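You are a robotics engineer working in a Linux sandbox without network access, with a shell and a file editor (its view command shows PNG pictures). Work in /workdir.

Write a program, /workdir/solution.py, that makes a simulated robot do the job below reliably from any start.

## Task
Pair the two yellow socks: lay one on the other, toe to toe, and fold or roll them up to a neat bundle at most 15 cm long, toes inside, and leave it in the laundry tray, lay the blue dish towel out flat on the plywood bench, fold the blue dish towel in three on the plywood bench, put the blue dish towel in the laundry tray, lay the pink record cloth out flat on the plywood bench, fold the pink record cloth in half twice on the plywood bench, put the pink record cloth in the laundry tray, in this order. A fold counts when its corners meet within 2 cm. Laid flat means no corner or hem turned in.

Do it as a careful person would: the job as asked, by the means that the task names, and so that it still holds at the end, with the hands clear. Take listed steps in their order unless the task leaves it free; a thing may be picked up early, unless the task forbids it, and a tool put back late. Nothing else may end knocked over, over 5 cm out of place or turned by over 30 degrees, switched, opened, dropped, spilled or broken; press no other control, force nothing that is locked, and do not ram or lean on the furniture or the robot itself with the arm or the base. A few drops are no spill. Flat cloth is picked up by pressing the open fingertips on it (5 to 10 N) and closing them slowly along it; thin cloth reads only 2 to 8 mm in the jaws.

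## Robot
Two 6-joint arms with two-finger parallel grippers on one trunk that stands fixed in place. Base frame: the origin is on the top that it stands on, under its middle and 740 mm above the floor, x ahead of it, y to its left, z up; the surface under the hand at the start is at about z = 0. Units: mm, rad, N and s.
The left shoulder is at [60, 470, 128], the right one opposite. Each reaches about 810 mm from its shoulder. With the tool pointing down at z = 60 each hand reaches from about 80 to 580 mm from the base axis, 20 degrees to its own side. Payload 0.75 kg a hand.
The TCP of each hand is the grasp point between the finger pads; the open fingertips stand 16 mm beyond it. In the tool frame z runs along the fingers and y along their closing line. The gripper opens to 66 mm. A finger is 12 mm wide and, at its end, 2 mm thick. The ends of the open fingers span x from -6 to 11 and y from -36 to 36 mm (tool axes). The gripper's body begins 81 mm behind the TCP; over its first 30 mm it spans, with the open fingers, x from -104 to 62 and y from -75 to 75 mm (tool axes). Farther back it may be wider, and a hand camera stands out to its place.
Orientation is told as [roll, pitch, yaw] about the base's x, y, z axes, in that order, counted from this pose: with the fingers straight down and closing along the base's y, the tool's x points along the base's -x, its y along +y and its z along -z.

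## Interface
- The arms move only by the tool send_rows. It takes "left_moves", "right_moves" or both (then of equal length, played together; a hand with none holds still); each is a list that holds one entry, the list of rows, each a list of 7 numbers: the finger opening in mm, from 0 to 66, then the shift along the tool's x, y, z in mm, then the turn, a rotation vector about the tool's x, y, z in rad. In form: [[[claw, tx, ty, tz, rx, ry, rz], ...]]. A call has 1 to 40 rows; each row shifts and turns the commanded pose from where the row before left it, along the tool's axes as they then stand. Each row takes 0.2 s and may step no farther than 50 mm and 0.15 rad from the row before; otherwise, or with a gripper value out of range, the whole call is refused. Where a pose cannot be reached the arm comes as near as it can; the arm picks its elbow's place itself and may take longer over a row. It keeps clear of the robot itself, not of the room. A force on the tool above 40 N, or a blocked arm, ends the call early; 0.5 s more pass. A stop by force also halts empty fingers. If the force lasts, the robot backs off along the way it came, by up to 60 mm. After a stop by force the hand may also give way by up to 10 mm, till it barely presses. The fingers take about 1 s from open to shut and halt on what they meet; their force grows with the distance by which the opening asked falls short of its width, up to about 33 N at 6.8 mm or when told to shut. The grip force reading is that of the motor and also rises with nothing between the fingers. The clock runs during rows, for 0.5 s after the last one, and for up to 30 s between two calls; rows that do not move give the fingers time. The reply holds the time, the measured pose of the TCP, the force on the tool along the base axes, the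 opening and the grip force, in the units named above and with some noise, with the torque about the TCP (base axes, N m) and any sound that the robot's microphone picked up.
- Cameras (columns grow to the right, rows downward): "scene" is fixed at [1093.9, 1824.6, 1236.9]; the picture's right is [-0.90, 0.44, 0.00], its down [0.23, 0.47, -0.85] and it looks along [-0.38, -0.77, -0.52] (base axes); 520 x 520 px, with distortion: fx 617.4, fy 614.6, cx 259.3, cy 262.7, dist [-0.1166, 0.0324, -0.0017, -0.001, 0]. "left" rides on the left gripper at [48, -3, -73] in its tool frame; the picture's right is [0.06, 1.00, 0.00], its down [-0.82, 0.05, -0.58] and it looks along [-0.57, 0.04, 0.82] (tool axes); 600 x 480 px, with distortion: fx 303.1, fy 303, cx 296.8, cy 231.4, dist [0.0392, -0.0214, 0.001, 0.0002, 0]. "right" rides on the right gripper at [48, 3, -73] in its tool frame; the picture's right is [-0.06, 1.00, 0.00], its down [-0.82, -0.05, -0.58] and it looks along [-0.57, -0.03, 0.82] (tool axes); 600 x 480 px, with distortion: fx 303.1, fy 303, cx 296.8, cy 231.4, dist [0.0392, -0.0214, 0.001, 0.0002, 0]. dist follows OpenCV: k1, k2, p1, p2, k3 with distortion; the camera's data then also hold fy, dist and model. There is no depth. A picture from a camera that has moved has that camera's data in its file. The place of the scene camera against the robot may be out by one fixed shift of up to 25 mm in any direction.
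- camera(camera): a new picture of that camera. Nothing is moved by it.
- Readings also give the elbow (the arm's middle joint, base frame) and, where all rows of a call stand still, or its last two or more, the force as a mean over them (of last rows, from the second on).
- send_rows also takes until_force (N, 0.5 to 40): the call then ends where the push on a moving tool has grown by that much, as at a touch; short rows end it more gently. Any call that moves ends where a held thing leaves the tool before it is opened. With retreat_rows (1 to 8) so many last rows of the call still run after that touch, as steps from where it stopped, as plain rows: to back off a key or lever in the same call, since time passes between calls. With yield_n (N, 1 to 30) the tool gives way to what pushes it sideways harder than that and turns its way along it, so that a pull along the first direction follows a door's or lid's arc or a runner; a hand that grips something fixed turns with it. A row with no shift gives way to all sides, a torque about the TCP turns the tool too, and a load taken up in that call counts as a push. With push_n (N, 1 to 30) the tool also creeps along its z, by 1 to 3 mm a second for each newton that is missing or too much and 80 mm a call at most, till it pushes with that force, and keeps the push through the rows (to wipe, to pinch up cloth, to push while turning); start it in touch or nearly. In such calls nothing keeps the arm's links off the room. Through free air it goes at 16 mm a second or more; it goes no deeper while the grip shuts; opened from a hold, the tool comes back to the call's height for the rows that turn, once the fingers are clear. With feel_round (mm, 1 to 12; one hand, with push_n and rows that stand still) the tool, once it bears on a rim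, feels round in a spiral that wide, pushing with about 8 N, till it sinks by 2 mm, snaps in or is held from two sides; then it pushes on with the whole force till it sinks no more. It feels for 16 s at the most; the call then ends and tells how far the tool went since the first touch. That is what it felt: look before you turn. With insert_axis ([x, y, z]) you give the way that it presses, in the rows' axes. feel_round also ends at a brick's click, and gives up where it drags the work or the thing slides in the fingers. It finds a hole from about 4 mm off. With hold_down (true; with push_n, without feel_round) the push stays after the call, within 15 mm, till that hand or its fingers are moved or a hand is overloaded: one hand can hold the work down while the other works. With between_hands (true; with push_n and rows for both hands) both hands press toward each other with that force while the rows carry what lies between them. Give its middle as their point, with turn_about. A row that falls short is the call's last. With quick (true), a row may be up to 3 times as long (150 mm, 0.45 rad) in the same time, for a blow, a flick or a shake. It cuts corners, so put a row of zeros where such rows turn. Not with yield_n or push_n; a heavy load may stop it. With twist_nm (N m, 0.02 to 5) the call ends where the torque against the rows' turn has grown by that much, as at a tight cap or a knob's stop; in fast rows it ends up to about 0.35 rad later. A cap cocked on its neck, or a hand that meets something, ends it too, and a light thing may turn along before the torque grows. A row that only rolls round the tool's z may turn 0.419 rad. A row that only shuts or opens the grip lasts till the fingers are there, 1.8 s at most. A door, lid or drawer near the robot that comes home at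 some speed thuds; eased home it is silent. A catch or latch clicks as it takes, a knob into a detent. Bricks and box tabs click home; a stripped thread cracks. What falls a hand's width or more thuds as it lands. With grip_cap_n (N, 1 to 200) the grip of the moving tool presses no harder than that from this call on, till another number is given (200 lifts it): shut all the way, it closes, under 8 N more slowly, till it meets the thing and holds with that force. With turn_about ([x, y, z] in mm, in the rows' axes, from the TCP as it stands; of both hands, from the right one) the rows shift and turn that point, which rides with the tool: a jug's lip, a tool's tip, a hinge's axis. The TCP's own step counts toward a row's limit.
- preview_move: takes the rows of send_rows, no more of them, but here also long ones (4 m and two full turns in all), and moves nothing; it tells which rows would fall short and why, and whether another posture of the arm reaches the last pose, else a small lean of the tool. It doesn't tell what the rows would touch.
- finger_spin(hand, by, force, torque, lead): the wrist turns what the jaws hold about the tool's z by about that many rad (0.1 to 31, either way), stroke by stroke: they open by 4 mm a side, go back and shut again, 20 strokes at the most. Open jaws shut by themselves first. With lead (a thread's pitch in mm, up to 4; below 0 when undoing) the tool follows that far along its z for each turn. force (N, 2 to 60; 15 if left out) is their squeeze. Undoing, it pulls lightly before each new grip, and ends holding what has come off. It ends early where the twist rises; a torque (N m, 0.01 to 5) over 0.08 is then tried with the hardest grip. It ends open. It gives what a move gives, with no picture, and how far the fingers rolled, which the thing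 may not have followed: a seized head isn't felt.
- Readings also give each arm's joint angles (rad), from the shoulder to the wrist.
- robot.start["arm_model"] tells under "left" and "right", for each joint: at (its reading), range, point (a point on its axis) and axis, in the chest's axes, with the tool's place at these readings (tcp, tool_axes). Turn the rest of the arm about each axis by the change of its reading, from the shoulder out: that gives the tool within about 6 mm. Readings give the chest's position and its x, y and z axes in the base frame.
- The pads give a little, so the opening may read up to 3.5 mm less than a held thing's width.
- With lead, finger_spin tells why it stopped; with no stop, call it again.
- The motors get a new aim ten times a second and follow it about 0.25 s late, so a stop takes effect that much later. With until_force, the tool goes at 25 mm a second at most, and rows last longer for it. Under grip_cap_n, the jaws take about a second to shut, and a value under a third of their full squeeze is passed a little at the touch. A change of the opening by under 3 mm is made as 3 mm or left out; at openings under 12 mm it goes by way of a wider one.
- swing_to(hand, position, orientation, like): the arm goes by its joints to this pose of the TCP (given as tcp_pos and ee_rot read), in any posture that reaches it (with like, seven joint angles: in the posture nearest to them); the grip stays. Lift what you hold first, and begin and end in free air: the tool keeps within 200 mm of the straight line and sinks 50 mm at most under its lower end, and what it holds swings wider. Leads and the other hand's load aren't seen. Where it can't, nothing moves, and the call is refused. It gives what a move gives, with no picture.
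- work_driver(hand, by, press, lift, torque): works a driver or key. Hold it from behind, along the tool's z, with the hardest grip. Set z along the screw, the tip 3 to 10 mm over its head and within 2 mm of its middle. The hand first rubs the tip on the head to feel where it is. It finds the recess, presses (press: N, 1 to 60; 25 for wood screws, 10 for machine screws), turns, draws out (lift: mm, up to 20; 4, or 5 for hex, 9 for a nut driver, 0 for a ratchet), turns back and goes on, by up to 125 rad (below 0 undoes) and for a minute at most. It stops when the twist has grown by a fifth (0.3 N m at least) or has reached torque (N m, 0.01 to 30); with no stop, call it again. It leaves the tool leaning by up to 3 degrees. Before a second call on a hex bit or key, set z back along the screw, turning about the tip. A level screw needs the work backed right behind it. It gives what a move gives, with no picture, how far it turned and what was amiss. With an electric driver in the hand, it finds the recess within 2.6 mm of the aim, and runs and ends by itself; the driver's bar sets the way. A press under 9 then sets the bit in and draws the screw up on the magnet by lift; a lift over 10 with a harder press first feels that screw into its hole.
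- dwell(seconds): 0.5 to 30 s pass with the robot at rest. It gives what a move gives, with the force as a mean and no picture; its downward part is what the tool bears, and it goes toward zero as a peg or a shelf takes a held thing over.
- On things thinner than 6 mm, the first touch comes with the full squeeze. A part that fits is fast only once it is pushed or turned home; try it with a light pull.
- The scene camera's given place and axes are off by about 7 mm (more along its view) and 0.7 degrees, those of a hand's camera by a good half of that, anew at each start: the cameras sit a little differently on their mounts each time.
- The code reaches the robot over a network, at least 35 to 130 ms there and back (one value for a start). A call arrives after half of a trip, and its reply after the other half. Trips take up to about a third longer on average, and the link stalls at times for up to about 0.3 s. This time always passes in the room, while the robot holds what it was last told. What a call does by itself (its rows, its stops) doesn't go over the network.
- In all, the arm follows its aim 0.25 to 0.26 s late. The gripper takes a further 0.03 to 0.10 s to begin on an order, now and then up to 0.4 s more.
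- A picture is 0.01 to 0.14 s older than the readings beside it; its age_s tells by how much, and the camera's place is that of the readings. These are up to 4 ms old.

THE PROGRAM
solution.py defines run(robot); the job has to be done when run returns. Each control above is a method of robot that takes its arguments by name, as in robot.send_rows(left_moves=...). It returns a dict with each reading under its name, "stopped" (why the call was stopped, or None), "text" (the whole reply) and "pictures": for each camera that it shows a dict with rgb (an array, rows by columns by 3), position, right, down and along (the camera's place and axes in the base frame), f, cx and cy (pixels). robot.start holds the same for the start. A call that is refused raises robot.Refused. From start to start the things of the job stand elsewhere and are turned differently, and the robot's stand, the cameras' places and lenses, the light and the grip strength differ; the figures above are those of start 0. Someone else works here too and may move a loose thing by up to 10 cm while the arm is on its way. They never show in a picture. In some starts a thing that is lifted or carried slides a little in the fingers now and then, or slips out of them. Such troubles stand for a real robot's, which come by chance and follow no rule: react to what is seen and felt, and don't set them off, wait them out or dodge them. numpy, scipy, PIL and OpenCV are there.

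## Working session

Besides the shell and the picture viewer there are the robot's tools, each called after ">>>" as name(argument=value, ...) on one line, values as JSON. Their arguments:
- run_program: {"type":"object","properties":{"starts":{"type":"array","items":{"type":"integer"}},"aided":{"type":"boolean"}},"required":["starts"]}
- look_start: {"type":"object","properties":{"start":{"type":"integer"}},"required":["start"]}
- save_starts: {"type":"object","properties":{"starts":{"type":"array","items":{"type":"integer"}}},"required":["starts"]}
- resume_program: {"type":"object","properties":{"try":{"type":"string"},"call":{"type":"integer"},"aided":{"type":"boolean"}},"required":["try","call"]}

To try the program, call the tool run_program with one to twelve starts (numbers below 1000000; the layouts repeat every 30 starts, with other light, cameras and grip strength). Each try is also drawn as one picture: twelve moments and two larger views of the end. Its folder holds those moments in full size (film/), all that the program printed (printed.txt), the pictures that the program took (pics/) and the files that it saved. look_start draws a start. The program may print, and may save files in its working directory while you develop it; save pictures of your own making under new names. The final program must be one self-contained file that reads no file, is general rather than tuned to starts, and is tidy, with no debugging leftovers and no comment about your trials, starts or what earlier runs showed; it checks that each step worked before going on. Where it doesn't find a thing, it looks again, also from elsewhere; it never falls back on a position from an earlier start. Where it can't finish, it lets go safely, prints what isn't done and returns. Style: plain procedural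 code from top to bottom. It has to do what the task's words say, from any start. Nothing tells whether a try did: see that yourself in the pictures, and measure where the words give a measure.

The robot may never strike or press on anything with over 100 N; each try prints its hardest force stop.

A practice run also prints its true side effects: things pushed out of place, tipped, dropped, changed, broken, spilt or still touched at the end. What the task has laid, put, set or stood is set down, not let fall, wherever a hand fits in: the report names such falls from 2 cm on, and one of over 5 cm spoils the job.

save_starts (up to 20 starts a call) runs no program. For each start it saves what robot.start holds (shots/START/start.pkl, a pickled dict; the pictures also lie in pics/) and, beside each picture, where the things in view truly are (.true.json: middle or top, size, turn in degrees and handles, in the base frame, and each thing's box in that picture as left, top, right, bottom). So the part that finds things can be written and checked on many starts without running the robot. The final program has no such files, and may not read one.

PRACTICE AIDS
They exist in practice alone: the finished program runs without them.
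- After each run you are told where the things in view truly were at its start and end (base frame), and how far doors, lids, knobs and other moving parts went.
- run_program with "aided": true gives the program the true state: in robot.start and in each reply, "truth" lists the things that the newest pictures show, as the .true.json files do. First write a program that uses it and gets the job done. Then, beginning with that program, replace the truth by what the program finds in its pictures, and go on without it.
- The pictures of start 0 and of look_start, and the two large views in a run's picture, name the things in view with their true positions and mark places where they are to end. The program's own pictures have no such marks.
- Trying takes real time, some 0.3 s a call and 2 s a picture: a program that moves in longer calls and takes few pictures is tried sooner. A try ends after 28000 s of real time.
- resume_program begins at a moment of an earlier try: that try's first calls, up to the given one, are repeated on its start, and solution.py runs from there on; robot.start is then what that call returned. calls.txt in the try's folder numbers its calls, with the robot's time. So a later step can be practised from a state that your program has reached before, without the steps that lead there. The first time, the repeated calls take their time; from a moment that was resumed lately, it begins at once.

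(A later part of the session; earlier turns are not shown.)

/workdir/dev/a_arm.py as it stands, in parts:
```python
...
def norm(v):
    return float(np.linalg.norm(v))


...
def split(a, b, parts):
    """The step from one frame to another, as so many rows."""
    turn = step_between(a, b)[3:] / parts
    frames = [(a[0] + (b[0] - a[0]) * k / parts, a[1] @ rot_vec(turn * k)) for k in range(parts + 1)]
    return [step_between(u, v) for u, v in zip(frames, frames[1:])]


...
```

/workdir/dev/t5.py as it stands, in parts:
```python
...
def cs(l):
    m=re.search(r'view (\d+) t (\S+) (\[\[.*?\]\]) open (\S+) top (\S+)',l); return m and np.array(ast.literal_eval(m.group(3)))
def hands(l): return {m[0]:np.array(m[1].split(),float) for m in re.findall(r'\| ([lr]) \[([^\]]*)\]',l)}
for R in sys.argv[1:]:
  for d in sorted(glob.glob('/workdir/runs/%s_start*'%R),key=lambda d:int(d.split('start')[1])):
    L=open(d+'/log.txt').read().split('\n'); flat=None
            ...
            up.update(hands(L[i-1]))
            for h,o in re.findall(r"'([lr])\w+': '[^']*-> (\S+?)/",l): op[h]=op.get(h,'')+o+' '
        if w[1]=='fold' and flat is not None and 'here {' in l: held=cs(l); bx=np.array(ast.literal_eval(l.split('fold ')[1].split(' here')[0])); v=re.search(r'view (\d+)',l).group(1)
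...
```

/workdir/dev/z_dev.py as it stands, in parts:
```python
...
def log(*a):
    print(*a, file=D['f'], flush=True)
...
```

```bash
cd /workdir/dev; python3 tl.py 044; python3 t5.py 044; python3 f5.py 044
```

```text
== start1050
    bundle [102.88 118.12] | v33 t165 SPREAD 85 [[28,30,16],[-43,-17,2],[-7,0,49],[21,-14,47]] top 50
  flat t=202.4..396.2 .21 .50 .47 .59 .83 .88 1.00
    skew 11 | v68 t396 diag 8 sides [264, 266, 403, 410] z [1, 1, 9, 1] top 13
    pulled 8 -2
    skew 7 | v72 t412 diag 4 sides [266, 266, 412, 415] z [1, 1, 9, 1] top 12
    fold | v74 t423 diag 9 sides [268, 269, 345, 349] z [1, 1, 7, 1] top 35
    size [165.48 281.12] fill 0.99 | v77 t440 [[330,-141,1],[338,131,1],[173,138,3],[159,-128,1]] top 12
  flat t=440.1..531.9 .41 .82 .98 1.01
    crashed SystemError: time cap

== start1051
    bundle [103.76 223.11] | v28 t129 pairs [51,45] [60,-33] z [23, 2, 2, 7] top 26
    bundle [105.17 115.63] | v31 t151 SPREAD 88 [[28,20,15],[-46,2,1],[-19,1,32],[38,-24,39]] top 44
  flat t=183.9..358.1 .22 .46 .63 .55 .99 1.00 1.00
    skew -8 | v62 t358 diag 10 sides [264, 275, 401, 408] z [3, 1, 4, 1] top 13
    fold | v64 t368 diag 7 sides [266, 275, 343, 352] z [4, 1, 4, 1] top 38
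    size [144.91 275.97] fill 0.98 | v66 t395 [[399,84,2],[233,-131,2],[118,-52,1],[283,163,1]] top 20
    gap 7 [-1. 1.] | v67 t397 [[399,84,2],[233,-131,2],[118,-52,1],[283,163,1]] top 20
    gap 16 [-1. -1.] | v68 t399 [[399,84,2],[233,-131,2],[118,-52,1],[283,163,1]] top 20
    gap 4 [1. 1.] | v69 t401 [[399,84,2],[233,-131,2],[118,-52,1],[283,163,1]] top 20
    gap 15 [ 1. -1.] | v70 t404 [[399,84,2],[233,-131,2],[118,-52,1],[283,163,1]] top 20
    scooped | v74 t440 [[363,111,18],[204,-108,33],[115,-41,1],[286,171,1]] top 43
    landed | v74 t447 [[625,164,7],[649,-93,5],[368,20,2],[496,173,37]] top 55
    landed stroked | v74 t454 [[627,161,5],[648,-92,5],[368,20,3],[496,172,31]] top 55

== start1052
  flat t=81.3..526.9 .26 .44 .48 .52 .47 .49 .38 .46 .45 .41 .41 .85 .97 .97 .89 .98 .97
    crashed SystemError: time cap

== start1053
  flat t=76.8..252.4 .21 .36 .42 .45 .97 1.01 1.00
    skew 11 | v33 t252 diag 17 sides [268, 273, 397, 408] z [1, 17, 1, 1] top 17
    pulled 8 -2
    skew 4 | v37 t267 diag 11 sides [270, 276, 405, 411] z [1, 17, 1, 1] top 17
    fold | v39 t281 diag 5 sides [269, 277, 334, 379] z [1, 17, 2, 1] top 35
    size [285.68 374.92] fill 0.93 | v43 t287 [[585,-124,1],[588,145,17],[256,185,2],[207,-88,1]] top 35
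  flat t=287.8..375.7 .90 .88 1.01 1.01
    skew -20 | v56 t375 diag 19 sides [265, 276, 399, 409] z [1, 1, 1, 12] top 12
    pulled 13 0
    skew -6 | v59 t390 diag 6 sides [266, 277, 408, 412] z [1, 1, 1, 12] top 12
    fold | v61 t404 diag 17 sides [265, 278, 345, 376] z [1, 1, 1, 12] top 30
    size [281.17 373.82] fill 0.95 | v65 t410 [[201,-98,1],[238,178,1],[583,158,1],[577,-107,12]] top 30
  flat t=410.0..474.8 .90 .89 1.00
    skew 3 | v75 t474 diag 10 sides [266, 273, 401, 410] z [1, 5, 9, 1] top 12
    fold | v77 t485 diag 10 sides [266, 273, 325, 335] z [1, 6, 7, 1] top 46
    size [134.47 282.21] fill 0.95 | v80 t517 [[365,144,1],[138,-12,1],[210,-121,21],[415,42,4]] top 22
    gap 8 [-1. 1.] | v81 t519 [[365,144,1],[138,-12,1],[210,-121,21],[415,42,4]] top 22
    gap 21 [-1. -1.] | v82 t521 [[365,144,1],[138,-12,1],[210,-121,21],[415,42,4]] top 22
    gap 30 [1. 1.] | v83 t523 [[365,144,1],[138,-12,1],[210,-121,21],[415,42,4]] top 22
  flat t=523.8..523.8 .33
    crashed SystemError: time cap

== start1054
  flat t=86.2..515.9 .29 .44 .49 .38 .39 .46 .37 .34 .38 .39 .40 .51 .89 .96 .97
    skew -12 | v50 t515 diag 14 sides [254, 255, 255, 258] z [11, 10, 2, 17] top 17
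    pulled 9 -4
    skew -10 | v53 t530 diag 10 sides [256, 256, 258, 262] z [12, 10, 2, 18] top 18
    crashed SystemError: time cap

== start1055
  flat t=63.3..266.4 .21 .49 .58 .75 .90 .87 1.00 1.02
    skew 4 | v37 t266 diag 1 sides [270, 273, 402, 407] z [9, 10, 13, 2] top 13
    fold | v39 t277 diag 14 sides [270, 275, 326, 346] z [8, 10, 13, 2] top 40
    size [1478 2879] fill 0.97 | v41 t306 [[202,-135,9],[396,50,12],[314,159,7],[113,-30,2]] top 18
    gap 2 [-1. 1.] | v42 t308 [[202,-135,9],[396,50,12],[314,159,7],[113,-30,2]] top 18
    gap 6 [-1. -1.] | v43 t310 [[202,-135,9],[396,50,12],[314,159,7],[113,-30,2]] top 18
    gap 18 [1. 1.] | v44 t312 [[202,-135,9],[396,50,12],[314,159,7],[113,-30,2]] top 18
    gap 3 [ 1. -1.] | v45 t314 [[202,-135,9],[396,50,12],[314,159,7],[113,-30,2]] top 18
    scooped | v49 t376 [[211,-131,8],[357,38,28],[284,138,36],[122,-26,2]] top 39
    landed | v49 t383 [[404,-45,11],[639,-49,13],[655,92,14],[399,90,1]] top 40
    landed stroked | v49 t390 [[404,-44,11],[642,-45,13],[651,96,12],[401,91,1]] top 40
  flat t=414.0..518.3 .25 .23 .35 .44 .76
    crashed SystemError: time cap

== start1056
  flat t=80.3..327.6 .32 .32 .40 .58 .46 .36 .44 .49 .70 1.01
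    skew 5 | v33 t327 diag 3 sides [257, 259, 261, 264] z [5, 8, 10, 1] top 12
    fold | v34 t337 diag 3 sides [246, 246, 263, 264] z [7, 8, 9, 1] top 21
    size [254.63 263.34] fill 0.97 | v37 t341 [[477,159,7],[231,151,8],[237,-112,9],[483,-105,1]] top 21
  flat t=341.2..376.4 .97 .99
    skew -2 | v40 t376 diag 5 sides [247, 259, 264, 264] z [6, 8, 7, 1] top 14
    fold | v41 t387 diag 23 sides [180, 237, 261, 261] z [6, 9, 7, 1] top 33
    size [234.27 2605] fill 0.89 | v44 t391 [[464,167,6],[284,157,9],[248,-102,7],[485,-94,1]] top 33
  flat t=391.0..416.7 .81 1.01
    skew 6 | v47 t416 diag 3 sides [256, 259, 261, 266] z [1, 6, 1, 10] top 10
    fold | v48 t426 diag 5 sides [199, 217, 265, 266] z [1, 6, 1, 10] top 39
    size [129.66 267.58] fill 0.97 | v51 t444 pairs [-1,13] [37,-4] z [4, 7, 2, 1] top 16
    gap 38 [1. 1.] | v52 t446 pairs [-1,13] [37,-4] z [4, 7, 2, 1] top 16
  flat t=446.0..531.0 .50 .86 .86 1.00
    skew 14 | v61 t531 diag 9 sides [256, 258, 258, 265] z [1, 3, 1, 9] top 11
    pulled 10 -1
    crashed SystemError: time cap

== start1057
  flat t=66.0..218.4 .21 .54 .80 .80 1.02 1.01 1.02
    skew -3 | v34 t218 diag 3 sides [269, 270, 410, 412] z [5, 1, 2, 12] top 12
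    fold | v36 t231 diag 7 sides [272, 273, 366, 381] z [6, 1, 2, 12] top 26
    size [279.59 378.2 ] fill 0.97 | v38 t233 [[173,-99,6],[186,174,1],[552,172,2],[554,-100,12]] top 26
  flat t=233.2..420.0 .93 .92 .90 .92 .94 .93 1.02
    skew 6 | v59 t420 diag 12 sides [271, 273, 403, 406] z [7, 17, 6, 11] top 17
    fold | v61 t433 diag 27 sides [272, 274, 339, 374] z [6, 17, 5, 10] top 34
    size [282. 377.87] fill 0.94 | v65 t438 [[584,-141,6],[587,131,17],[213,135,5],[245,-138,10]] top 34
  flat t=438.7..502.8 .90 .99 1.02 1.02
    skew 6 | v74 t502 diag 24 sides [259, 272, 388, 404] z [1, 15, 6, 18] top 18
    fold | v76 t513 diag 27 sides [261, 274, 321, 330] z [1, 15, 7, 18] top 37
    size [166.33 290.41] fill 0.89 | v78 t525 [[278,-143,1],[301,118,15],[152,150,7],[143,-124,10]] top 22
  flat t=525.8..525.8 .39
    crashed SystemError: time cap

== start1058
  flat t=80.3..106.8 .25 .43
    lost {'left': '0.0/23.0', 'right': '2.4/4.9'}
  flat t=128.1..327.4 .23 .33 .62 .46 .43 .62 .67 1.01
    skew -0 | v33 t327 diag 1 sides [257, 258, 259, 261] z [1, 13, 11, 13] top 13
    fold | v34 t339 diag 10 sides [213, 254, 258, 263] z [1, 12, 11, 13] top 25
    size [256.22 265.68] fill 0.94 | v37 t342 [[474,161,1],[486,-97,12],[232,-98,11],[261,164,13]] top 25
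  flat t=342.7..461.1 .96 .94 .94 .94 .99
    skew -8 | v49 t461 diag 12 sides [251, 253, 256, 260] z [1, 11, 1, 16] top 17
    fold | v50 t471 diag 15 sides [218, 221, 257, 259] z [1, 11, 9, 17] top 24
    size [228.99 267.3 ] fill 0.96 | v53 t475 [[427,168,1],[436,-89,11],[218,-109,9],[206,150,17]] top 24
  flat t=475.3..533.8 .87 .95 .94
    crashed SystemError: time cap

== start1059
  flat t=71.6..339.7 .21 .48 .62 .46 .52 .60 .71 .71 1.02 1.01
    skew -1 | v49 t339 diag 8 sides [261, 271, 404, 405] z [1, 1, 6, 13] top 13
    fold | v51 t350 diag 13 sides [262, 269, 346, 352] z [1, 1, 7, 13] top 35
    size [147.44 281.59] fill 0.96 | v54 t382 [[387,86,11],[240,-137,7],[121,-72,1],[260,154,12]] top 20
    gap 35 [-1. 1.] | v55 t384 [[387,86,11],[240,-137,7],[121,-72,1],[260,154,12]] top 20
  flat t=384.0..444.5 .36 .81 1.01
    skew -8 | v64 t444 diag 15 sides [266, 267, 401, 408] z [1, 1, 7, 11] top 11
    fold | v66 t455 diag 22 sides [268, 273, 328, 344] z [1, 1, 7, 11] top 32
    size [148.15 283.77] fill 0.97 | v69 t471 [[310,165,1],[328,-109,1],[187,-125,2],[180,145,8]] top 22
    gap 26 [-1. 1.] | v70 t473 [[310,165,1],[328,-109,1],[187,-125,2],[180,145,8]] top 22
  flat t=473.7..505.9 .37 .46
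    crashed SystemError: time cap

== start1060
  flat t=79.2..280.1 .27 .43 .47 .34 .43 .80 .97
    skew -25 | v25 t280 diag 32 sides [246, 253, 259, 260] z [13, 1, 7, 1] top 13
    pulled 15 -1
    skew -15 | v28 t294 diag 17 sides [255, 260, 264, 265] z [9, 1, 7, 1] top 11
    pulled 10 -2
    skew end | v30 t306 diag 8 sides [257, 260, 264, 265] z [9, 11, 6, 1] top 12
    fold | v31 t315 [[178,-125,8],[385,-106,1],[366,156,4],[177,128,1]] top 36
    size [143.44 276.69] fill 0.94 | v33 t331 pairs [-23,19] [28,-23] z [1, 3, 9, 10] top 16
  flat t=331.5..449.4 .55 .35 .48 .64 .99 1.00
    skew -18 | v48 t449 diag 22 sides [252, 252, 254, 260] z [7, 10, 1, 1] top 13
    pulled 12 -2
    skew -15 | v51 t463 diag 19 sides [253, 254, 260, 260] z [7, 14, 1, 1] top 14
    pulled 10 -3
    skew end | v54 t476 diag 11 sides [253, 255, 262, 262] z [7, 14, 1, 1] top 14
    fold | v55 t486 [[246,-102,6],[446,-90,14],[446,171,1],[247,153,1]] top 50
    size [129.59 266.34] fill 0.98 | v57 t502 pairs [-4,10] [10,-17] z [8, 1, 3, 2] top 19
    gap 18 [-1. 1.] | v58 t504 pairs [-4,10] [10,-17] z [8, 1, 3, 2] top 19
  flat t=504.5..534.5 .50 .96
    crashed SystemError: time cap

== start1061
  flat t=85.0..290.3 .28 .40 .52 .79 1.01 1.01 .98 .98 1.01
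    skew 14 | v32 t290 diag 28 sides [243, 246, 259, 261] z [1, 10, 1, 1] top 11
    pulled 10 -2
    skew 10 | v34 t301 diag 24 sides [247, 248, 259, 262] z [1, 10, 1, 1] top 11
    pulled 8 -3
    skew end | v36 t311 diag 24 sides [247, 247, 259, 262] z [1, 11, 1, 1] top 11
    fold | v37 t322 diag 34 sides [184, 235, 246, 261] z [1, 9, 1, 1] top 29
    size [245.43 266.36] fill 0.88 | v40 t325 [[262,159,1],[442,117,9],[428,-144,1],[201,-80,1]] top 29
  flat t=325.9..358.0 .86 .98 .98
    skew -4 | v45 t358 diag 4 sides [235, 255, 256, 262] z [8, 1, 1, 14] top 16
    fold | v46 t368 diag 15 sides [236, 240, 256, 262] z [7, 1, 8, 14] top 16
    size [246.96 267.94] fill 0.96 | v49 t371 [[470,108,7],[237,151,1],[180,-105,8],[417,-143,14]] top 16
  flat t=371.8..405.6 .95 .96
    skew -17 | v52 t405 diag 16 sides [236, 244, 257, 260] z [7, 1, 6, 14] top 16
    pulled 11 -3
    skew -3 | v55 t418 diag 4 sides [249, 257, 258, 263] z [8, 1, 3, 14] top 14
    fold | v56 t429 [[487,101,8],[300,158,1],[204,-87,5],[422,-147,15]] top 31
    size [226.82 265.64] fill 0.94 | v59 t432 [[487,101,8],[300,158,1],[204,-87,5],[422,-147,15]] top 31
  flat t=432.8..499.6 .85 1.01 1.02 1.00
    skew -19 | v68 t499 diag 18 sides [250, 252, 254, 262] z [9, 2, 11, 15] top 15
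    pulled 12 0
    skew -7 | v70 t511 diag 6 sides [253, 254, 260, 263] z [8, 1, 12, 17] top 17
    fold | v71 t522 diag 13 sides [195, 227, 251, 265] z [8, 2, 10, 17] top 28
    size [233.4 266.12] fill 0.93 | v74 t525 [[463,117,8],[274,168,2],[188,-83,10],[411,-129,17]] top 28
  flat t=525.8..525.8 .86
    crashed SystemError: time cap
044:1050 74 T l aim 148/139 z 1 op 1.9  held 137 slid +5 put-26-> w 158 hems 165 dy -5 | r aim 156/144 z 1 op 2.1  held 134 slid+16 put-36-> w 166 hems 171 dy-11
044:1051 64 A l aim 146/141 z 1 op 2.4  held 123 slid-477 put+474-> w 143 hems -114 dy+80 | r aim 146/147 z 3 op 2.4  held 118 slid-296 put+289-> w 143 hems -113 dy+83
044:1053 77 A l aim 128/130 z 9 op 2.6  held 107 slid-417 put+396-> w 282 hems -81 dy+102 | r aim 130/122 z 1 op 2.3  held 110 slid-217 put+194-> w 273 hems -60 dy+96
044:1055 39 A l aim 137/133 z 9 op 2.3  held 115 slid-462 put+443-> w 278 hems -88 dy+106 | r aim 143/144 z10 op 2.5  held 115 slid-258 put+247-> w 289 hems -82 dy+109
044:1057 76 T l aim 135/149 z15 op 2.2  held 115 slid+17 put-29-> w 172 hems 151 dy-22 | r aim 150/149 z 1 op 2.2  held 113 slid+20 put-30-> w 135 hems 136 dy-15
044:1059 51 A l aim 137/135 z 1 op 2.3  held 119 slid-465 put+447-> w 146 hems -117 dy+68 | r aim 141/139 z 1 op 2.3  held 114 slid-311 put+294-> w 145 hems -123 dy+75
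044:1059 66 T l aim 141/143 z 1 op 1.8  held 117 slid -5 put -8-> w 145 hems 131 dy +7 | r aim 149/144 z 1 op 2.4  held 132 slid +1 put-18-> w 144 hems 142 dy +2
044:1056 48 T l aim +4 z 6, 1 op 1.9      held 117  82 d+35 -> top long +37 dy -4 | r aim +5 z 1,10 op 2.3      held 118  99 d+19 -> top long  +1 dy-13
044:1060 31 T l aim -4 z 6, 1 op 1.6      held  91  99 d -7 -> top long -28 dy+23 | r aim +0 z11, 9 op 2.1      held 110  97 d+12 -> top long -23 dy+19
044:1060 55 A l aim -5 z 1, 1 op 1.8      held  98 102 d -4 -> top long -10 dy-17 | r aim +1 z 7,14 op 1.9      held 104  96 d +8 -> top long  -4 dy-10
```

```bash
cd /workdir/dev; for d in ../runs/044_*; do grep -h "RES pinch 44.0 11" $d/log.txt | sed "s/^RES pinch 44.0 11 0.0/$(basename $d | cut -c10-)/; s/'//g; s/lean=//g" | cut -c1-200; done; grep -h -A7 "RES unturned" ../runs/044_start1051/log.txt ../runs/044_start1055/log.txt | cut -c1-250;  grep -h "RES unturned" ../runs/044_*/log.txt | cut -c1-150; grep "RES tray" ../runs/044_start1051/log.txt
```

```text
1050 {left: err=[2. 2.] z=4 F=13.4 -> 1.9/32.7 [-0.04 -0.18] roll=-0.020, right: err=[ 1. -1.] z=0 F=14.5 -> 2.1/33.0 [-0.02  0.18] roll=0.000}
1051 {left: err=[ 3. -0.] z=4 F=13.5 -> 2.4/24.5 [ 0.02 -0.18] roll=0.000, right: err=[ 5. -3.] z=6 F=17.3 -> 2.4/4.3 [0.02 0.18] roll=0.000}
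1053 {left: err=[-1. -0.] z=1 F=11.7 -> 2.3/26.0 [ 0.01 -0.18] roll=0.000, right: err=[0. 1.] z=7 F=12.9 -> 0.0/14.7 [0.05 0.18] roll=-0.020}
1053 {left: err=[ 2. -2.] z=2 F=16.6 -> 2.3/26.2 [ 0.04 -0.18] roll=0.000, right: err=[0. 2.] z=6 F=13.7 -> 0.0/20.3 [0.07 0.18] roll=-0.020}
1053 {left: err=[-2.  2.] z=1 F=13.6 -> 2.6/8.3 [-0.02 -0.18] roll=0.000, right: err=[ 1. -2.] z=5 F=14.5 -> 2.3/7.8 [0.04 0.18] roll=-0.020}
1055 {left: err=[2. 2.] z=4 F=14.2 -> 2.3/24.3 [ 0.02 -0.18] roll=0.000, right: err=[ 4. -2.] z=3 F=14.5 -> 2.5/8.0 [0.02 0.18] roll=0.000}
1056 {left: err=[2. 2.] z=5 F=12.5 -> 0.0/17.4 [ 0.02 -0.18] roll=0.000, right: err=[ 3. -1.] z=2 F=15.2 -> 0.0/20.1 [0.02 0.18] roll=0.000}
1056 {left: err=[3. 1.] z=6 F=13.5 -> 1.9/29.5 [ 0.06 -0.18] roll=0.000, right: err=[ 4. -0.] z=3 F=14.0 -> 0.0/22.8 [0.03 0.18] roll=0.000}
1056 {left: err=[3. 1.] z=5 F=14.0 -> 1.9/28.7 [-0.   -0.18] roll=0.000, right: err=[ 3. -0.] z=1 F=14.3 -> 2.3/3.8 [0.   0.18] roll=0.000}
1057 {left: err=[ 0. -2.] z=4 F=15.3 -> 0.0/0.1 [ 0.01 -0.18] roll=0.000, right: err=[4. 0.] z=5 F=16.6 -> 0.0/26.2 [0.03 0.18] roll=0.000}
1057 {left: err=[1. 2.] z=5 F=13.1 -> 0.0/25.0 [ 0.05 -0.18] roll=0.000, right: err=[ 2. -0.] z=5 F=14.7 -> 2.2/33.0 [0.04 0.18] roll=0.000}
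1057 {left: err=[-1.  0.] z=4 F=11.5 -> 2.2/33.1 [-0.   -0.18] roll=0.000, right: err=[ 1. -0.] z=4 F=13.8 -> 2.2/33.1 [0.   0.18] roll=0.000}
1058 {left: err=[ 1. -1.] z=3 F=15.4 -> 1.4/29.2 [ 0.01 -0.18] roll=0.000, right: err=[-0. -1.] z=2 F=11.6 -> 0.0/0.1 [0.03 0.18] roll=0.000}
1058 {left: err=[2. 1.] z=4 F=15.5 -> 0.0/22.9 [ 0.06 -0.18] roll=0.000, right: err=[2. 0.] z=2 F=14.4 -> 0.0/22.1 [0.03 0.18] roll=0.000}
1059 {left: err=[2. 0.] z=3 F=13.8 -> 2.3/32.6 [ 0.02 -0.18] roll=0.000, right: err=[4. 0.] z=2 F=13.0 -> 2.3/33.3 [0.02 0.18] roll=0.000}
1059 {left: err=[ 3. -1.] z=3 F=11.3 -> 1.8/33.1 [-0.01 -0.18] roll=0.000, right: err=[-0. -0.] z=1 F=13.4 -> 2.4/33.2 [-0.03  0.18] roll=0.000}
1060 {left: err=[ 3. -0.] z=2 F=16.0 -> 1.6/33.0 [-0.02 -0.18] roll=0.000, right: err=[1. 3.] z=3 F=11.4 -> 2.1/8.3 [-0.04  0.18] roll=0.018}
1060 {left: err=[4. 0.] z=3 F=18.2 -> 1.8/32.4 [ 0.02 -0.18] roll=0.000, right: err=[ 1. -2.] z=2 F=12.5 -> 1.9/27.5 [0.01 0.18] roll=0.018}
1061 {left: err=[1. 1.] z=0 F=17.3 -> 1.9/25.1 [-0.01 -0.18] roll=0.000, right: err=[1. 1.] z=3 F=15.2 -> 0.0/17.2 [0.07 0.17] roll=-0.018}
1061 {left: err=[ 4. -0.] z=1 F=17.0 -> 0.0/7.3 [ 0.   -0.19] roll=0.000, right: err=[2. 0.] z=3 F=15.8 -> 0.0/19.5 [0.1  0.16] roll=-0.018}
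1061 {left: err=[0. 2.] z=-1 F=14.3 -> 2.1/24.5 [-0.05 -0.17] roll=0.000, right: err=[2. 1.] z=2 F=18.7 -> 0.0/15.1 [0.07 0.17] roll=-0.018}
1061 {left: err=[2. 1.] z=-0 F=15.2 -> 2.1/25.1 [-0.02 -0.18] roll=0.000, right: err=[3. 1.] z=3 F=16.3 -> 0.0/12.4 [0.08 0.17] roll=-0.018}
RES unturned view 64 t 380.3 [[461, -148, 2], [458, 123, 4], [596, 134, 1], [600, -135, 1]] open 0.34 top 20.0 size None
[302] rows=8 t=382.6 real=1489  | l [271. 439. 257.] [-0.29  0.   -0.01] lag[-0. -1. -3.] Fz=3.0 op=57.6/0.0 | r [543. -17.  79.] [0.66 0.31 0.27] lag[ 9. -7.  0.] Fz=-2.2 op=57.6/0.0
[303] rows=1 t=383.3 real=1489  | r [546. -18.  39.] [0.66 0.29 0.26] lag[11. -8.  3.] Fz=2.0 op=57.6/0.2
[304] rows=3 t=384.5 real=1492  | r [538. -14.  10.] [0.65 0.25 0.22] lag[ 16. -11.   5.] Fz=2.4 op=57.6/0.3
[305] rows=2 t=385.4 real=1495  | r [539. -14.  10.] [0.65 0.26 0.23] lag[ 17. -11.   9.] Fz=6.4 op=57.6/0.4
[306] rows=25 t=391.0 real=1512  | r [248.  14.   6.] [ 3.76  0.02 -0.  ] lag[27. -2.  5.] Fz=8.5 op=57.2/0.0
[307] rows=3 t=392.2 real=1515  | r [234.  12.  65.] [ 3.79  0.01 -0.04] lag[ 12.  -5. -16.] Fz=-2.3 op=57.6/0.2
[308] rows=0 t=393.0 real=1516  | r [221.  14.  60.] [ 3.81 -0.01 -0.04] lag[  0.  -3. -19.] Fz=-0.7 op=57.6/0.0
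--
RES unturned view 39 t 290.5 [[435, 145, 8], [442, -122, 12], [576, -132, 8], [572, 140, 2]] open 0.37 top 18.0 size None
[216] rows=7 t=292.7 real=1066  | l [270. 440. 258.] [-0.29 -0.   -0.01] lag[-1. -0. -2.] Fz=2.7 op=59.5/0.1 | r [517.   7.  79.] [0.72 0.29 0.29] lag[ 7. -5.  0.] Fz=-1.5 op=57.6/0.1
[217] rows=1 t=293.5 real=1067  | r [517.   7.  34.] [0.72 0.25 0.25] lag[ 8. -5.  2.] Fz=-1.5 op=57.6/0.0
[218] rows=3 t=294.6 real=1070  | r [509.  10.   6.] [0.72 0.23 0.24] lag[12. -6.  5.] Fz=2.5 op=57.6/0.0
[219] rows=2 t=295.6 real=1074  | r [510.  11.   4.] [0.72 0.24 0.24] lag[13. -5.  7.] Fz=4.8 op=57.6/0.1
[220] rows=2 t=296.6 real=1079  | r [511.  12.   4.] [0.72 0.24 0.25] lag[13. -4. 11.] Fz=7.2 op=57.6/0.1
[221] rows=25 t=302.2 real=1111  | r [250.  11.   2.] [3.8  0.03 0.  ] lag[25. -2.  9.] Fz=9.2 op=57.4/0.0
[222] rows=3 t=303.4 real=1115  | r [236.   8.  67.] [ 3.84  0.01 -0.04] lag[ 11.  -5. -12.] Fz=-3.0 op=57.6/0.0
RES unturned view 64 t 380.3 [[461, -148, 2], [458, 123, 4], [596, 134, 1], [600, -135, 1]] open 0.34 top 20.0 size None
RES unturned view 77 t 498.9 [[526, -126, 1], [562, 144, 1], [436, 166, 24], [417, -98, 4]] open 0.34 top 24.0 size None
RES unturned view 39 t 290.5 [[435, 145, 8], [442, -122, 12], [576, -132, 8], [572, 140, 2]] open 0.37 top 18.0 size None
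RES unturned view 51 t 364.4 [[462, -132, 11], [437, 132, 8], [568, 158, 1], [606, -103, 12]] open 0.36 top 21.0 size None
RES tray (array([494., 442.]), np.float64(0.0)) 0.7 [484.0, 447.0, 18.0] 89.0
RES tray (array([494., 442.]), np.float64(0.0)) 0.77 [484.0, 447.0, 18.0] 89.0
RES tray (array([496., 444.]), np.float64(0.0)) 0.76 [486.0, 449.0, 18.0] 89.0
RES tray (array([496., 444.]), np.float64(0.0)) 0.75 [486.0, 449.0, 18.0] 89.0
RES tray (array([628.,  22.]), np.float64(0.0)) 0.52 [626.0, 28.0, 18.0] 91.0
RES tray None 0.45 [518.0, 447.0, 18.0] 93.0
RES tray None 0.45 [518.0, 447.0, 18.0] 93.0
RES tray None 0.45 [518.0, 447.0, 18.0] 93.0
```

```bash
cd /workdir/dev; cat fv.py; python3 fv.py 044 1052:pink:80:460
```

```text
"""fv.py RUN start colour t0 t1 ...: flatten steps with the grips chosen"""
import sys,glob,re,pickle; sys.path.insert(0,'/workdir/dev')
import mos; from off import *
G=mos.G; ims=[]; R=sys.argv[1]
for a in sys.argv[2:]:
    s,name,t0,t1=a.split(':'); L=[l for l in open(f'/workdir/runs/{R}_start{s}/log.txt') if l.startswith('RES')]
    idx=[i for i,l in enumerate(L) if l.split()[1]=='flatten' and float(t0)<=float(re.search(r' t (\S+)',l).group(1))<=float(t1)]
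    for i in idx:
        v=int(re.search(r'view (\d+)',L[i]).group(1)); f=glob.glob(f'/workdir/runs/{R}_start{s}/v{v:03d}*.pkl')[0]
        c=[t for n,w in pickle.load(open(f,"rb"))["truth"].items() if name in n for t in w][0]["centre"]; h=230 if name=='pink' else 290
        box=[max(c[0]-h,-38),max(c[1]-h,-598),c[0]+h,c[1]+h]; m=mos.one(f,name,1,box); o=px(G,box[:2]); txt=L[i].split()[4]; pin=0
        for l in L[i+1:]:
            w=l.split()
            if w[1] in('flatten','skew','fold'): break
            nums=[np.array([float(x) for x in q.split(',')]) for q in re.findall(r'array\(\[([^\]]*)\]\)',l)]
            if w[1]=='hold' and nums:
                txt+=' h'+w[2]
                for k in (0,2): cv2.line(m,tuple((px(G,nums[k])-o).tolist()),tuple((px(G,nums[k]-52*nums[k+1])-o).tolist()),(0,0,255),2)
            if w[1]=='trail': txt+=' tr'+w[2][0]; cv2.line(m,tuple((px(G,nums[0])-o).tolist()),tuple((px(G,nums[0]-58*nums[1])-o).tolist()),(0,0,0),2)
            if w[1]=='lay': txt+=' %s%s'%(w[2][0],w[3])
            if w[1]=='lost': txt+=' lost'
            if w[1]=='pinch': pin+=1
        cv2.putText(m,txt+' p%d'%pin,(3,m.shape[0]-6),0,0.5,(0,0,0),1); ims.append(m)
tile(ims,1900//max(i.shape[1] for i in ims))
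```

View /workdir/pics/v.png

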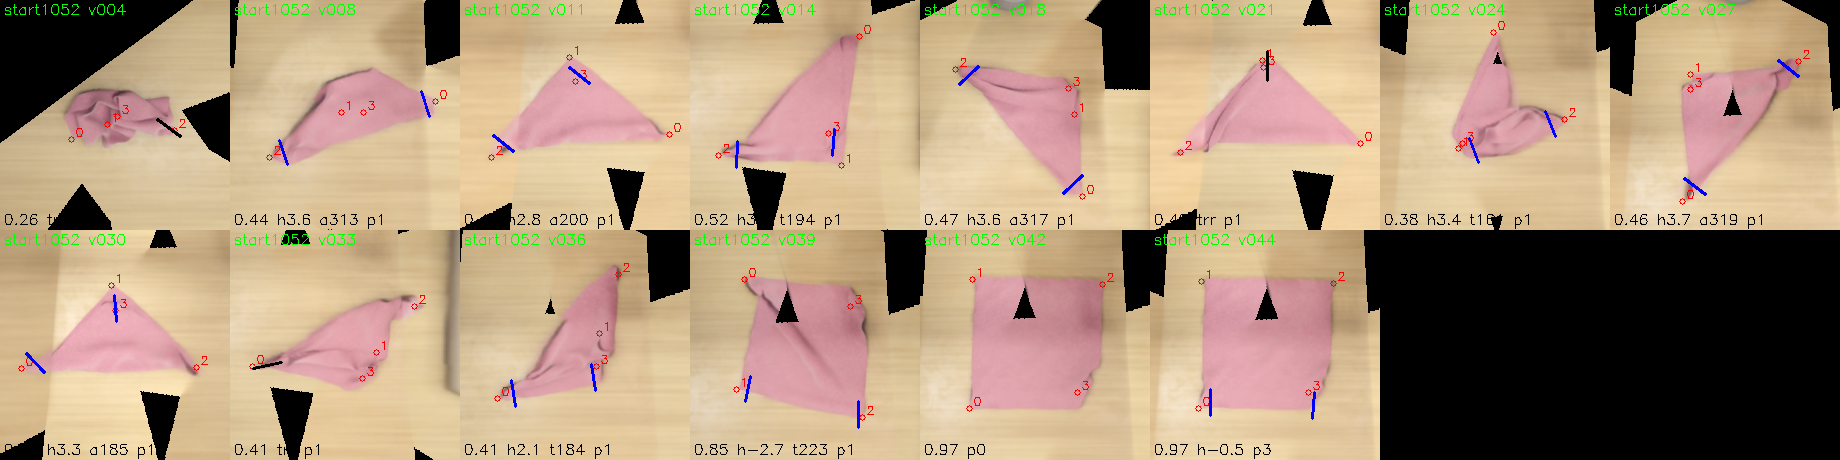

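```bash
cd /workdir/dev; cat > r6.py <<'E'
"""r6.py RUNS: ridge pinches: measured tilt of the closing line vs miss and how much each side was drawn in"""
import re,glob,sys,numpy as np,ast
from scipy.spatial.transform import Rotation as Ro
def cs(l):
    m=re.search(r'view (\d+) t (\S+) (\[\[.*?\]\]) open (\S+) top (\S+)',l); return m and np.array(ast.literal_eval(m.group(3)))
def hands(l): return {m[0]:(np.array(m[1].split(),float),np.array(m[2].split(),float),float(m[3])) for m in re.findall(r'\| ([lr]) \[([^\]]*)\] \[([^\]]*)\] lag\[[^\]]*\] Fz=(\S+)',l)}
rows=[]
for R in sys.argv[1:]:
  for d in sorted(glob.glob('/workdir/runs/%s_start*'%R),key=lambda d:int(d.split('start')[1])):
    L=open(d+'/log.txt').read().split('\n'); flat=None
    for i,l in enumerate(L):
        w=l.split()
        if not l.startswith('RES'): continue
        if w[1] in('skew','flatten'): flat=cs(l); n=0
        if w[1]=='pinch' and w[2]=='44.0' and flat is not None:
            n+=1
            if n==1:
                pr=hands(L[i-2]); up=hands(L[i-1]); op={h:float(o) for h,o in re.findall(r"'([lr])\w+': '[^']*-> (\S+?)/",l)}
                cmd={h:np.array(o.split(),float) for h,o in re.findall(r"'([lr])\w+': '[^']*lean=\[([^\]]*)\]",l)}
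        if w[1]=='fold' and flat is not None and n>=1 and len(pr)==2 and len(up)==2:
            held=cs(l); bx=np.array(ast.literal_eval(l.split('fold ')[1].split(' here')[0])); way=np.sign(bx[2,0]-bx[0,0]); c0=flat; m=c0.mean(0)
            big=max(np.linalg.norm(a-b) for a in c0 for b in c0)>420
            for h in 'lr':
                try: a,b=[[j for j in range(4) if ((c0[j,0]-m[0])*way>0)==lead and (c0[j,1]>m[1])==(h=='l')][0] for lead in (0,1)]
                except IndexError: continue
                ax=(c0[b]-c0[a])[:2]; ax=ax/np.linalg.norm(ax)
                yaw=pr[h][1][0]; cl=np.array([-np.sin(yaw),np.cos(yaw)]); cl*=np.sign(cl@ax)
                t=pr[h][1][1:]@cl
                aim=(pr[h][0][:2]-c0[a,:2])@ax; rest=(c0[b,:2]-pr[h][0][:2])@ax
                ok='here {' in l and n==1
                ha=(up[h][0][:2]-held[a,:2])@ax; hb=(held[b,:2]-up[h][0][:2])@ax
                rows.append((t,'%s %s%s%s meas %+.3f cmd %+.3f F %2.0f x %3.0f op %.1f'%(d.split('/')[-1].replace('_start',':'),'B' if big else 'P','A' if way>0 else 'T',h,t,cmd[h]@cl,pr[h][2],pr[h][0][0],op[h])+(' lossA %3.0f lossB %3.0f diff %+3.0f'%(aim-ha,rest-hb,(rest-hb)-(aim-ha)) if ok else ''),op[h],((rest-hb)-(aim-ha)) if ok else np.nan,h,way,cmd[h]@cl))
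            flat=None
rows.sort(key=lambda r:r[0])
if len(sys.argv)<4:
    for r in rows: print(r[1])
T=np.array([r[0] for r in rows]); M=np.array([r[2]<0.4 for r in rows]); Df=np.array([r[3] for r in rows]); C=np.array([r[6] for r in rows]); W=np.array([r[5] for r in rows]); H=np.array([r[4]=='l' for r in rows])
print('meas-cmd mean/sd',[(h,w,np.mean((T-C)[(H==h)&(W==w)]).round(3),np.std((T-C)[(H==h)&(W==w)]).round(3)) for h in (1,0) for w in (1,-1)])
for w in (1,-1):
  for lo,hi in zip([-1,-.025,-.015,-.005,.005,.015,.025,.04],[-.025,-.015,-.005,.005,.015,.025,.04,1]):
    k=(T>=lo)&(T<hi)&(W==w)
    if k.any(): print('A' if w>0 else 'T',lo,hi,'n',k.sum(),'miss',M[k].sum(),'diff',np.round(np.nanmean(Df[k])) if np.isfinite(Df[k]).any() else '',np.sort(Df[k][np.isfinite(Df[k])]).round().astype(int).tolist())
E
python3 r6.py 040 041 042 043 044 2>&1 | tail -30; python3 r6.py 044 | head -50
```

```text
meas-cmd mean/sd [(1, 1, np.float64(0.015), np.float64(0.008)), (1, -1, np.float64(-0.016), np.float64(0.005)), (0, 1, np.float64(0.016), np.float64(0.008)), (0, -1, np.float64(-0.015), np.float64(0.006))]
A -0.015 -0.005 n 6 miss 0 diff 13.0 [-2, 11, 12, 16, 19, 21]
A -0.005 0.005 n 7 miss 1 diff 7.0 [-4, 3, 5, 6, 16, 17]
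A 0.005 0.015 n 27 miss 0 diff 11.0 [-8, -7, -7, -6, 1, 1, 2, 5, 6, 6, 7, 10, 11, 14, 14, 18, 19, 19, 20, 21, 22, 24, 26, 26, 29]
A 0.015 0.025 n 24 miss 4 diff 7.0 [-23, -12, -12, 0, 1, 1, 3, 7, 9, 9, 10, 12, 14, 15, 16, 16, 19, 25, 32]
A 0.025 0.04 n 11 miss 3 diff 12.0 [6, 10, 15, 17]
A 0.04 1 n 17 miss 10 diff 18.0 [2, 3, 20, 46]
T -1 -0.025 n 4 miss 2 diff 31.0 [16, 46]
T -0.025 -0.015 n 23 miss 5 diff 22.0 [9, 15, 17, 17, 18, 19, 21, 21, 21, 23, 23, 25, 26, 27, 27, 29, 32]
T -0.015 -0.005 n 28 miss 1 diff 22.0 [-6, 1, 5, 9, 10, 11, 17, 23, 23, 23, 24, 25, 26, 26, 27, 29, 29, 30, 33, 33, 34, 41]
T -0.005 0.005 n 9 miss 0 diff 11.0 [1, 4, 6, 9, 9, 23, 26]
T 0.005 0.015 n 2 miss 0 diff 31.0 [30, 33]
T 0.015 0.025 n 2 miss 0 diff 26.0 [11, 41]
044:1057 BTl meas -0.024 cmd -0.003 F 12 x 422 op 2.2 lossA  20 lossB  38 diff +17
044:1057 BTr meas -0.016 cmd +0.004 F 14 x 418 op 2.2 lossA  37 lossB  46 diff  +9
044:1056 PTr meas -0.012 cmd +0.007 F 14 x 295 op 2.3 lossA  16 lossB  26 diff +10
044:1056 PTl meas -0.012 cmd -0.002 F 14 x 294 op 1.9 lossA  15 lossB  42 diff +27
044:1057 BAl meas -0.002 cmd +0.019 F -1 x 321 op 0.0
044:1050 BTr meas +0.004 cmd +0.024 F 14 x 434 op 2.1 lossA  22 lossB  48 diff +26
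044:1060 PTl meas +0.004 cmd +0.024 F 16 x 314 op 1.6 lossA  35 lossB  35 diff  +1
044:1059 BTl meas +0.005 cmd +0.024 F 11 x 436 op 1.8 lossA  24 lossB  48 diff +23
044:1059 BTr meas +0.007 cmd +0.017 F 13 x 445 op 2.4 lossA  17 lossB  47 diff +30
044:1061 PAl meas +0.009 cmd -0.003 F 14 x 345 op 2.1
044:1060 PAr meas +0.012 cmd +0.003 F 12 x 315 op 1.9 lossA  28 lossB  34 diff  +6
044:1053 BAl meas +0.018 cmd -0.004 F 14 x 298 op 2.6 lossA  21 lossB  46 diff +25
044:1050 BTl meas +0.020 cmd +0.040 F 13 x 442 op 1.9 lossA  11 lossB  52 diff +41
044:1060 PTr meas +0.020 cmd +0.040 F 11 x 312 op 2.1 lossA  23 lossB  34 diff +11
044:1057 BAr meas +0.020 cmd +0.019 F -1 x 314 op 0.0
044:1061 PAr meas +0.022 cmd +0.018 F 19 x 290 op 0.0
044:1058 PAl meas +0.027 cmd +0.017 F 15 x 327 op 1.4
044:1056 PAl meas +0.030 cmd +0.020 F 12 x 319 op 0.0
044:1055 BAl meas +0.032 cmd +0.013 F 14 x 303 op 2.3 lossA  22 lossB  39 diff +17
044:1058 PAr meas +0.032 cmd +0.023 F 12 x 320 op 0.0
044:1061 PAl meas +0.033 cmd +0.021 F 15 x 320 op 2.1
044:1056 PAr meas +0.034 cmd +0.014 F 15 x 322 op 0.0
044:1053 BAl meas +0.036 cmd +0.024 F 12 x 326 op 2.3
044:1051 BAl meas +0.036 cmd +0.016 F 14 x 331 op 2.4 lossA  23 lossB  33 diff +10
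044:1059 BAl meas +0.038 cmd +0.018 F 14 x 313 op 2.3 lossA  19 lossB  34 diff +15
044:1061 PAl meas +0.040 cmd +0.017 F 17 x 307 op 1.9
044:1060 PAl meas +0.040 cmd +0.020 F 18 x 313 op 1.8 lossA  25 lossB  31 diff  +6
044:1061 PAr meas +0.040 cmd +0.035 F 16 x 272 op 0.0
044:1055 BAr meas +0.042 cmd +0.022 F 14 x 314 op 2.5 lossA  28 lossB  48 diff +20
044:1059 BAr meas +0.042 cmd +0.022 F 13 x 321 op 2.3 lossA  27 lossB  31 diff  +3
044:1053 BAr meas +0.043 cmd +0.024 F 14 x 278 op 2.3 lossA  20 lossB  66 diff +46
044:1051 BAr meas +0.046 cmd +0.016 F 17 x 334 op 2.4 lossA  28 lossB  30 diff  +2
044:1061 PAr meas +0.047 cmd +0.040 F 15 x 268 op 0.0
044:1058 PAl meas +0.054 cmd +0.045 F 16 x 291 op 0.0
044:1058 PAr meas +0.056 cmd +0.044 F 14 x 302 op 0.0
044:1057 BAl meas +0.058 cmd +0.048 F 13 x 318 op 0.0
044:1056 PAr meas +0.062 cmd +0.041 F 14 x 343 op 0.0
044:1061 PAl meas +0.063 cmd +0.041 F 17 x 318 op 0.0
044:1053 BAr meas +0.064 cmd +0.035 F 13 x 304 op 0.0
044:1053 BAl meas +0.066 cmd +0.045 F 17 x 314 op 2.3
044:1056 PAl meas +0.066 cmd +0.047 F 14 x 323 op 1.9
044:1057 BAr meas +0.070 cmd +0.040 F 15 x 319 op 2.2
044:1061 PAr meas +0.074 cmd +0.057 F 16 x 272 op 0.0
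044:1053 BAr meas +0.084 cmd +0.064 F 14 x 298 op 0.0
meas-cmd mean/sd [(1, 1, np.float64(0.014), np.float64(0.01)), (1, -1, np.float64(-0.018), np.float64(0.004)), (0, 1, np.float64(0.016), np.float64(0.009)), (0, -1, np.float64(-0.018), np.float64(0.004))]
A -0.005 0.005 n 1 miss 1 diff  []
A 0.005 0.015 n 2 miss 0 diff 6.0 [6]
A 0.015 0.025 n 3 miss 2 diff 25.0 [25]
A 0.025 0.04 n 11 miss 3 diff 12.0 [6, 10, 15, 17]
A 0.04 1 n 17 miss 10 diff 18.0 [2, 3, 20, 46]
```

```bash
cd /workdir/dev; python3 fv.py 044 1054:pink:80:490 1056:pink:80:320 1058:pink:120:320; python3 - <<'E'
import glob,re,numpy as np
rows=[]
for f in glob.glob('/workdir/runs/04[0-4]_*/log.txt'):
    L=open(f).read().split('\n')
    for i,l in enumerate(L):
        if l.startswith('RES pinch') and l.split()[4]=='0.0' and l.split()[2] in('44.0','46.0','52'):
            pr={m[0]:(np.array(m[1].split(),float),np.array(m[2].split(),float),float(m[3])) for m in re.findall(r'\| ([lr]) \[([^\]]*)\] \[([^\]]*)\] lag\[[^\]]*\] Fz=(\S+)',L[i-2])}
            for h,o,c in re.findall(r"'([lr])\w+': '[^']*-> (\S+?)/[^']*lean=\[([^\]]*)\]",l):
                if h not in pr or pr[h][0][2]>14: continue
                c=np.array(c.split(','if ',' in c else None),float); s=1 if h=='l' else -1; r=pr[h][0][:2]-[60,470*s]; d=np.linalg.norm(r); r/=d; t=np.array([-r[1],r[0]])*s
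                e=pr[h][1][1:]-c; rows.append((float(l.split()[2]),d,e@r,e@t,pr[h][2],float(o)))
R=np.array(rows); R=R[np.abs(R[:,2:4]).max(1)<0.08]
for op in (44,46,52):
  for lo,hi in ((0,400),(400,480),(480,560),(560,800)):
    k=(R[:,0]==op)&(R[:,1]>=lo)&(R[:,1]<hi)
    if k.any(): print(op,lo,hi,k.sum(),'rad %.3f sd %.3f tan %.3f sd %.3f F %.0f'%(R[k,2].mean(),R[k,2].std(),R[k,3].mean(),R[k,3].std(),R[k,4].mean()))
  print(np.histogram(R[R[:,0]==op,5],[0,.4,1.5,2,2.5,3,3.5,4,5,6,20])[0])
E
```

```text
44 0 400 3 rad 0.018 sd 0.009 tan 0.007 sd 0.003 F 14
44 400 480 120 rad 0.019 sd 0.006 tan 0.006 sd 0.008 F 15
44 480 560 47 rad 0.016 sd 0.006 tan 0.007 sd 0.006 F 13
[26  2 47 80 15  0  0  0  0  0]
46 0 400 20 rad 0.013 sd 0.006 tan 0.009 sd 0.006 F 14
46 400 480 77 rad 0.013 sd 0.006 tan 0.006 sd 0.008 F 12
46 480 560 90 rad 0.013 sd 0.006 tan 0.003 sd 0.009 F 11
46 560 800 39 rad 0.012 sd 0.006 tan 0.008 sd 0.008 F 10
[ 9  7 58 95 30 14  6  1  1  5]
52 0 400 94 rad 0.018 sd 0.007 tan 0.010 sd 0.008 F 13
52 400 480 170 rad 0.011 sd 0.009 tan 0.007 sd 0.009 F 12
52 480 560 169 rad 0.010 sd 0.007 tan 0.005 sd 0.009 F 11
52 560 800 114 rad 0.010 sd 0.008 tan 0.008 sd 0.010 F 10
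[ 32   6 137 235  90  17   5   0   0  25]
```

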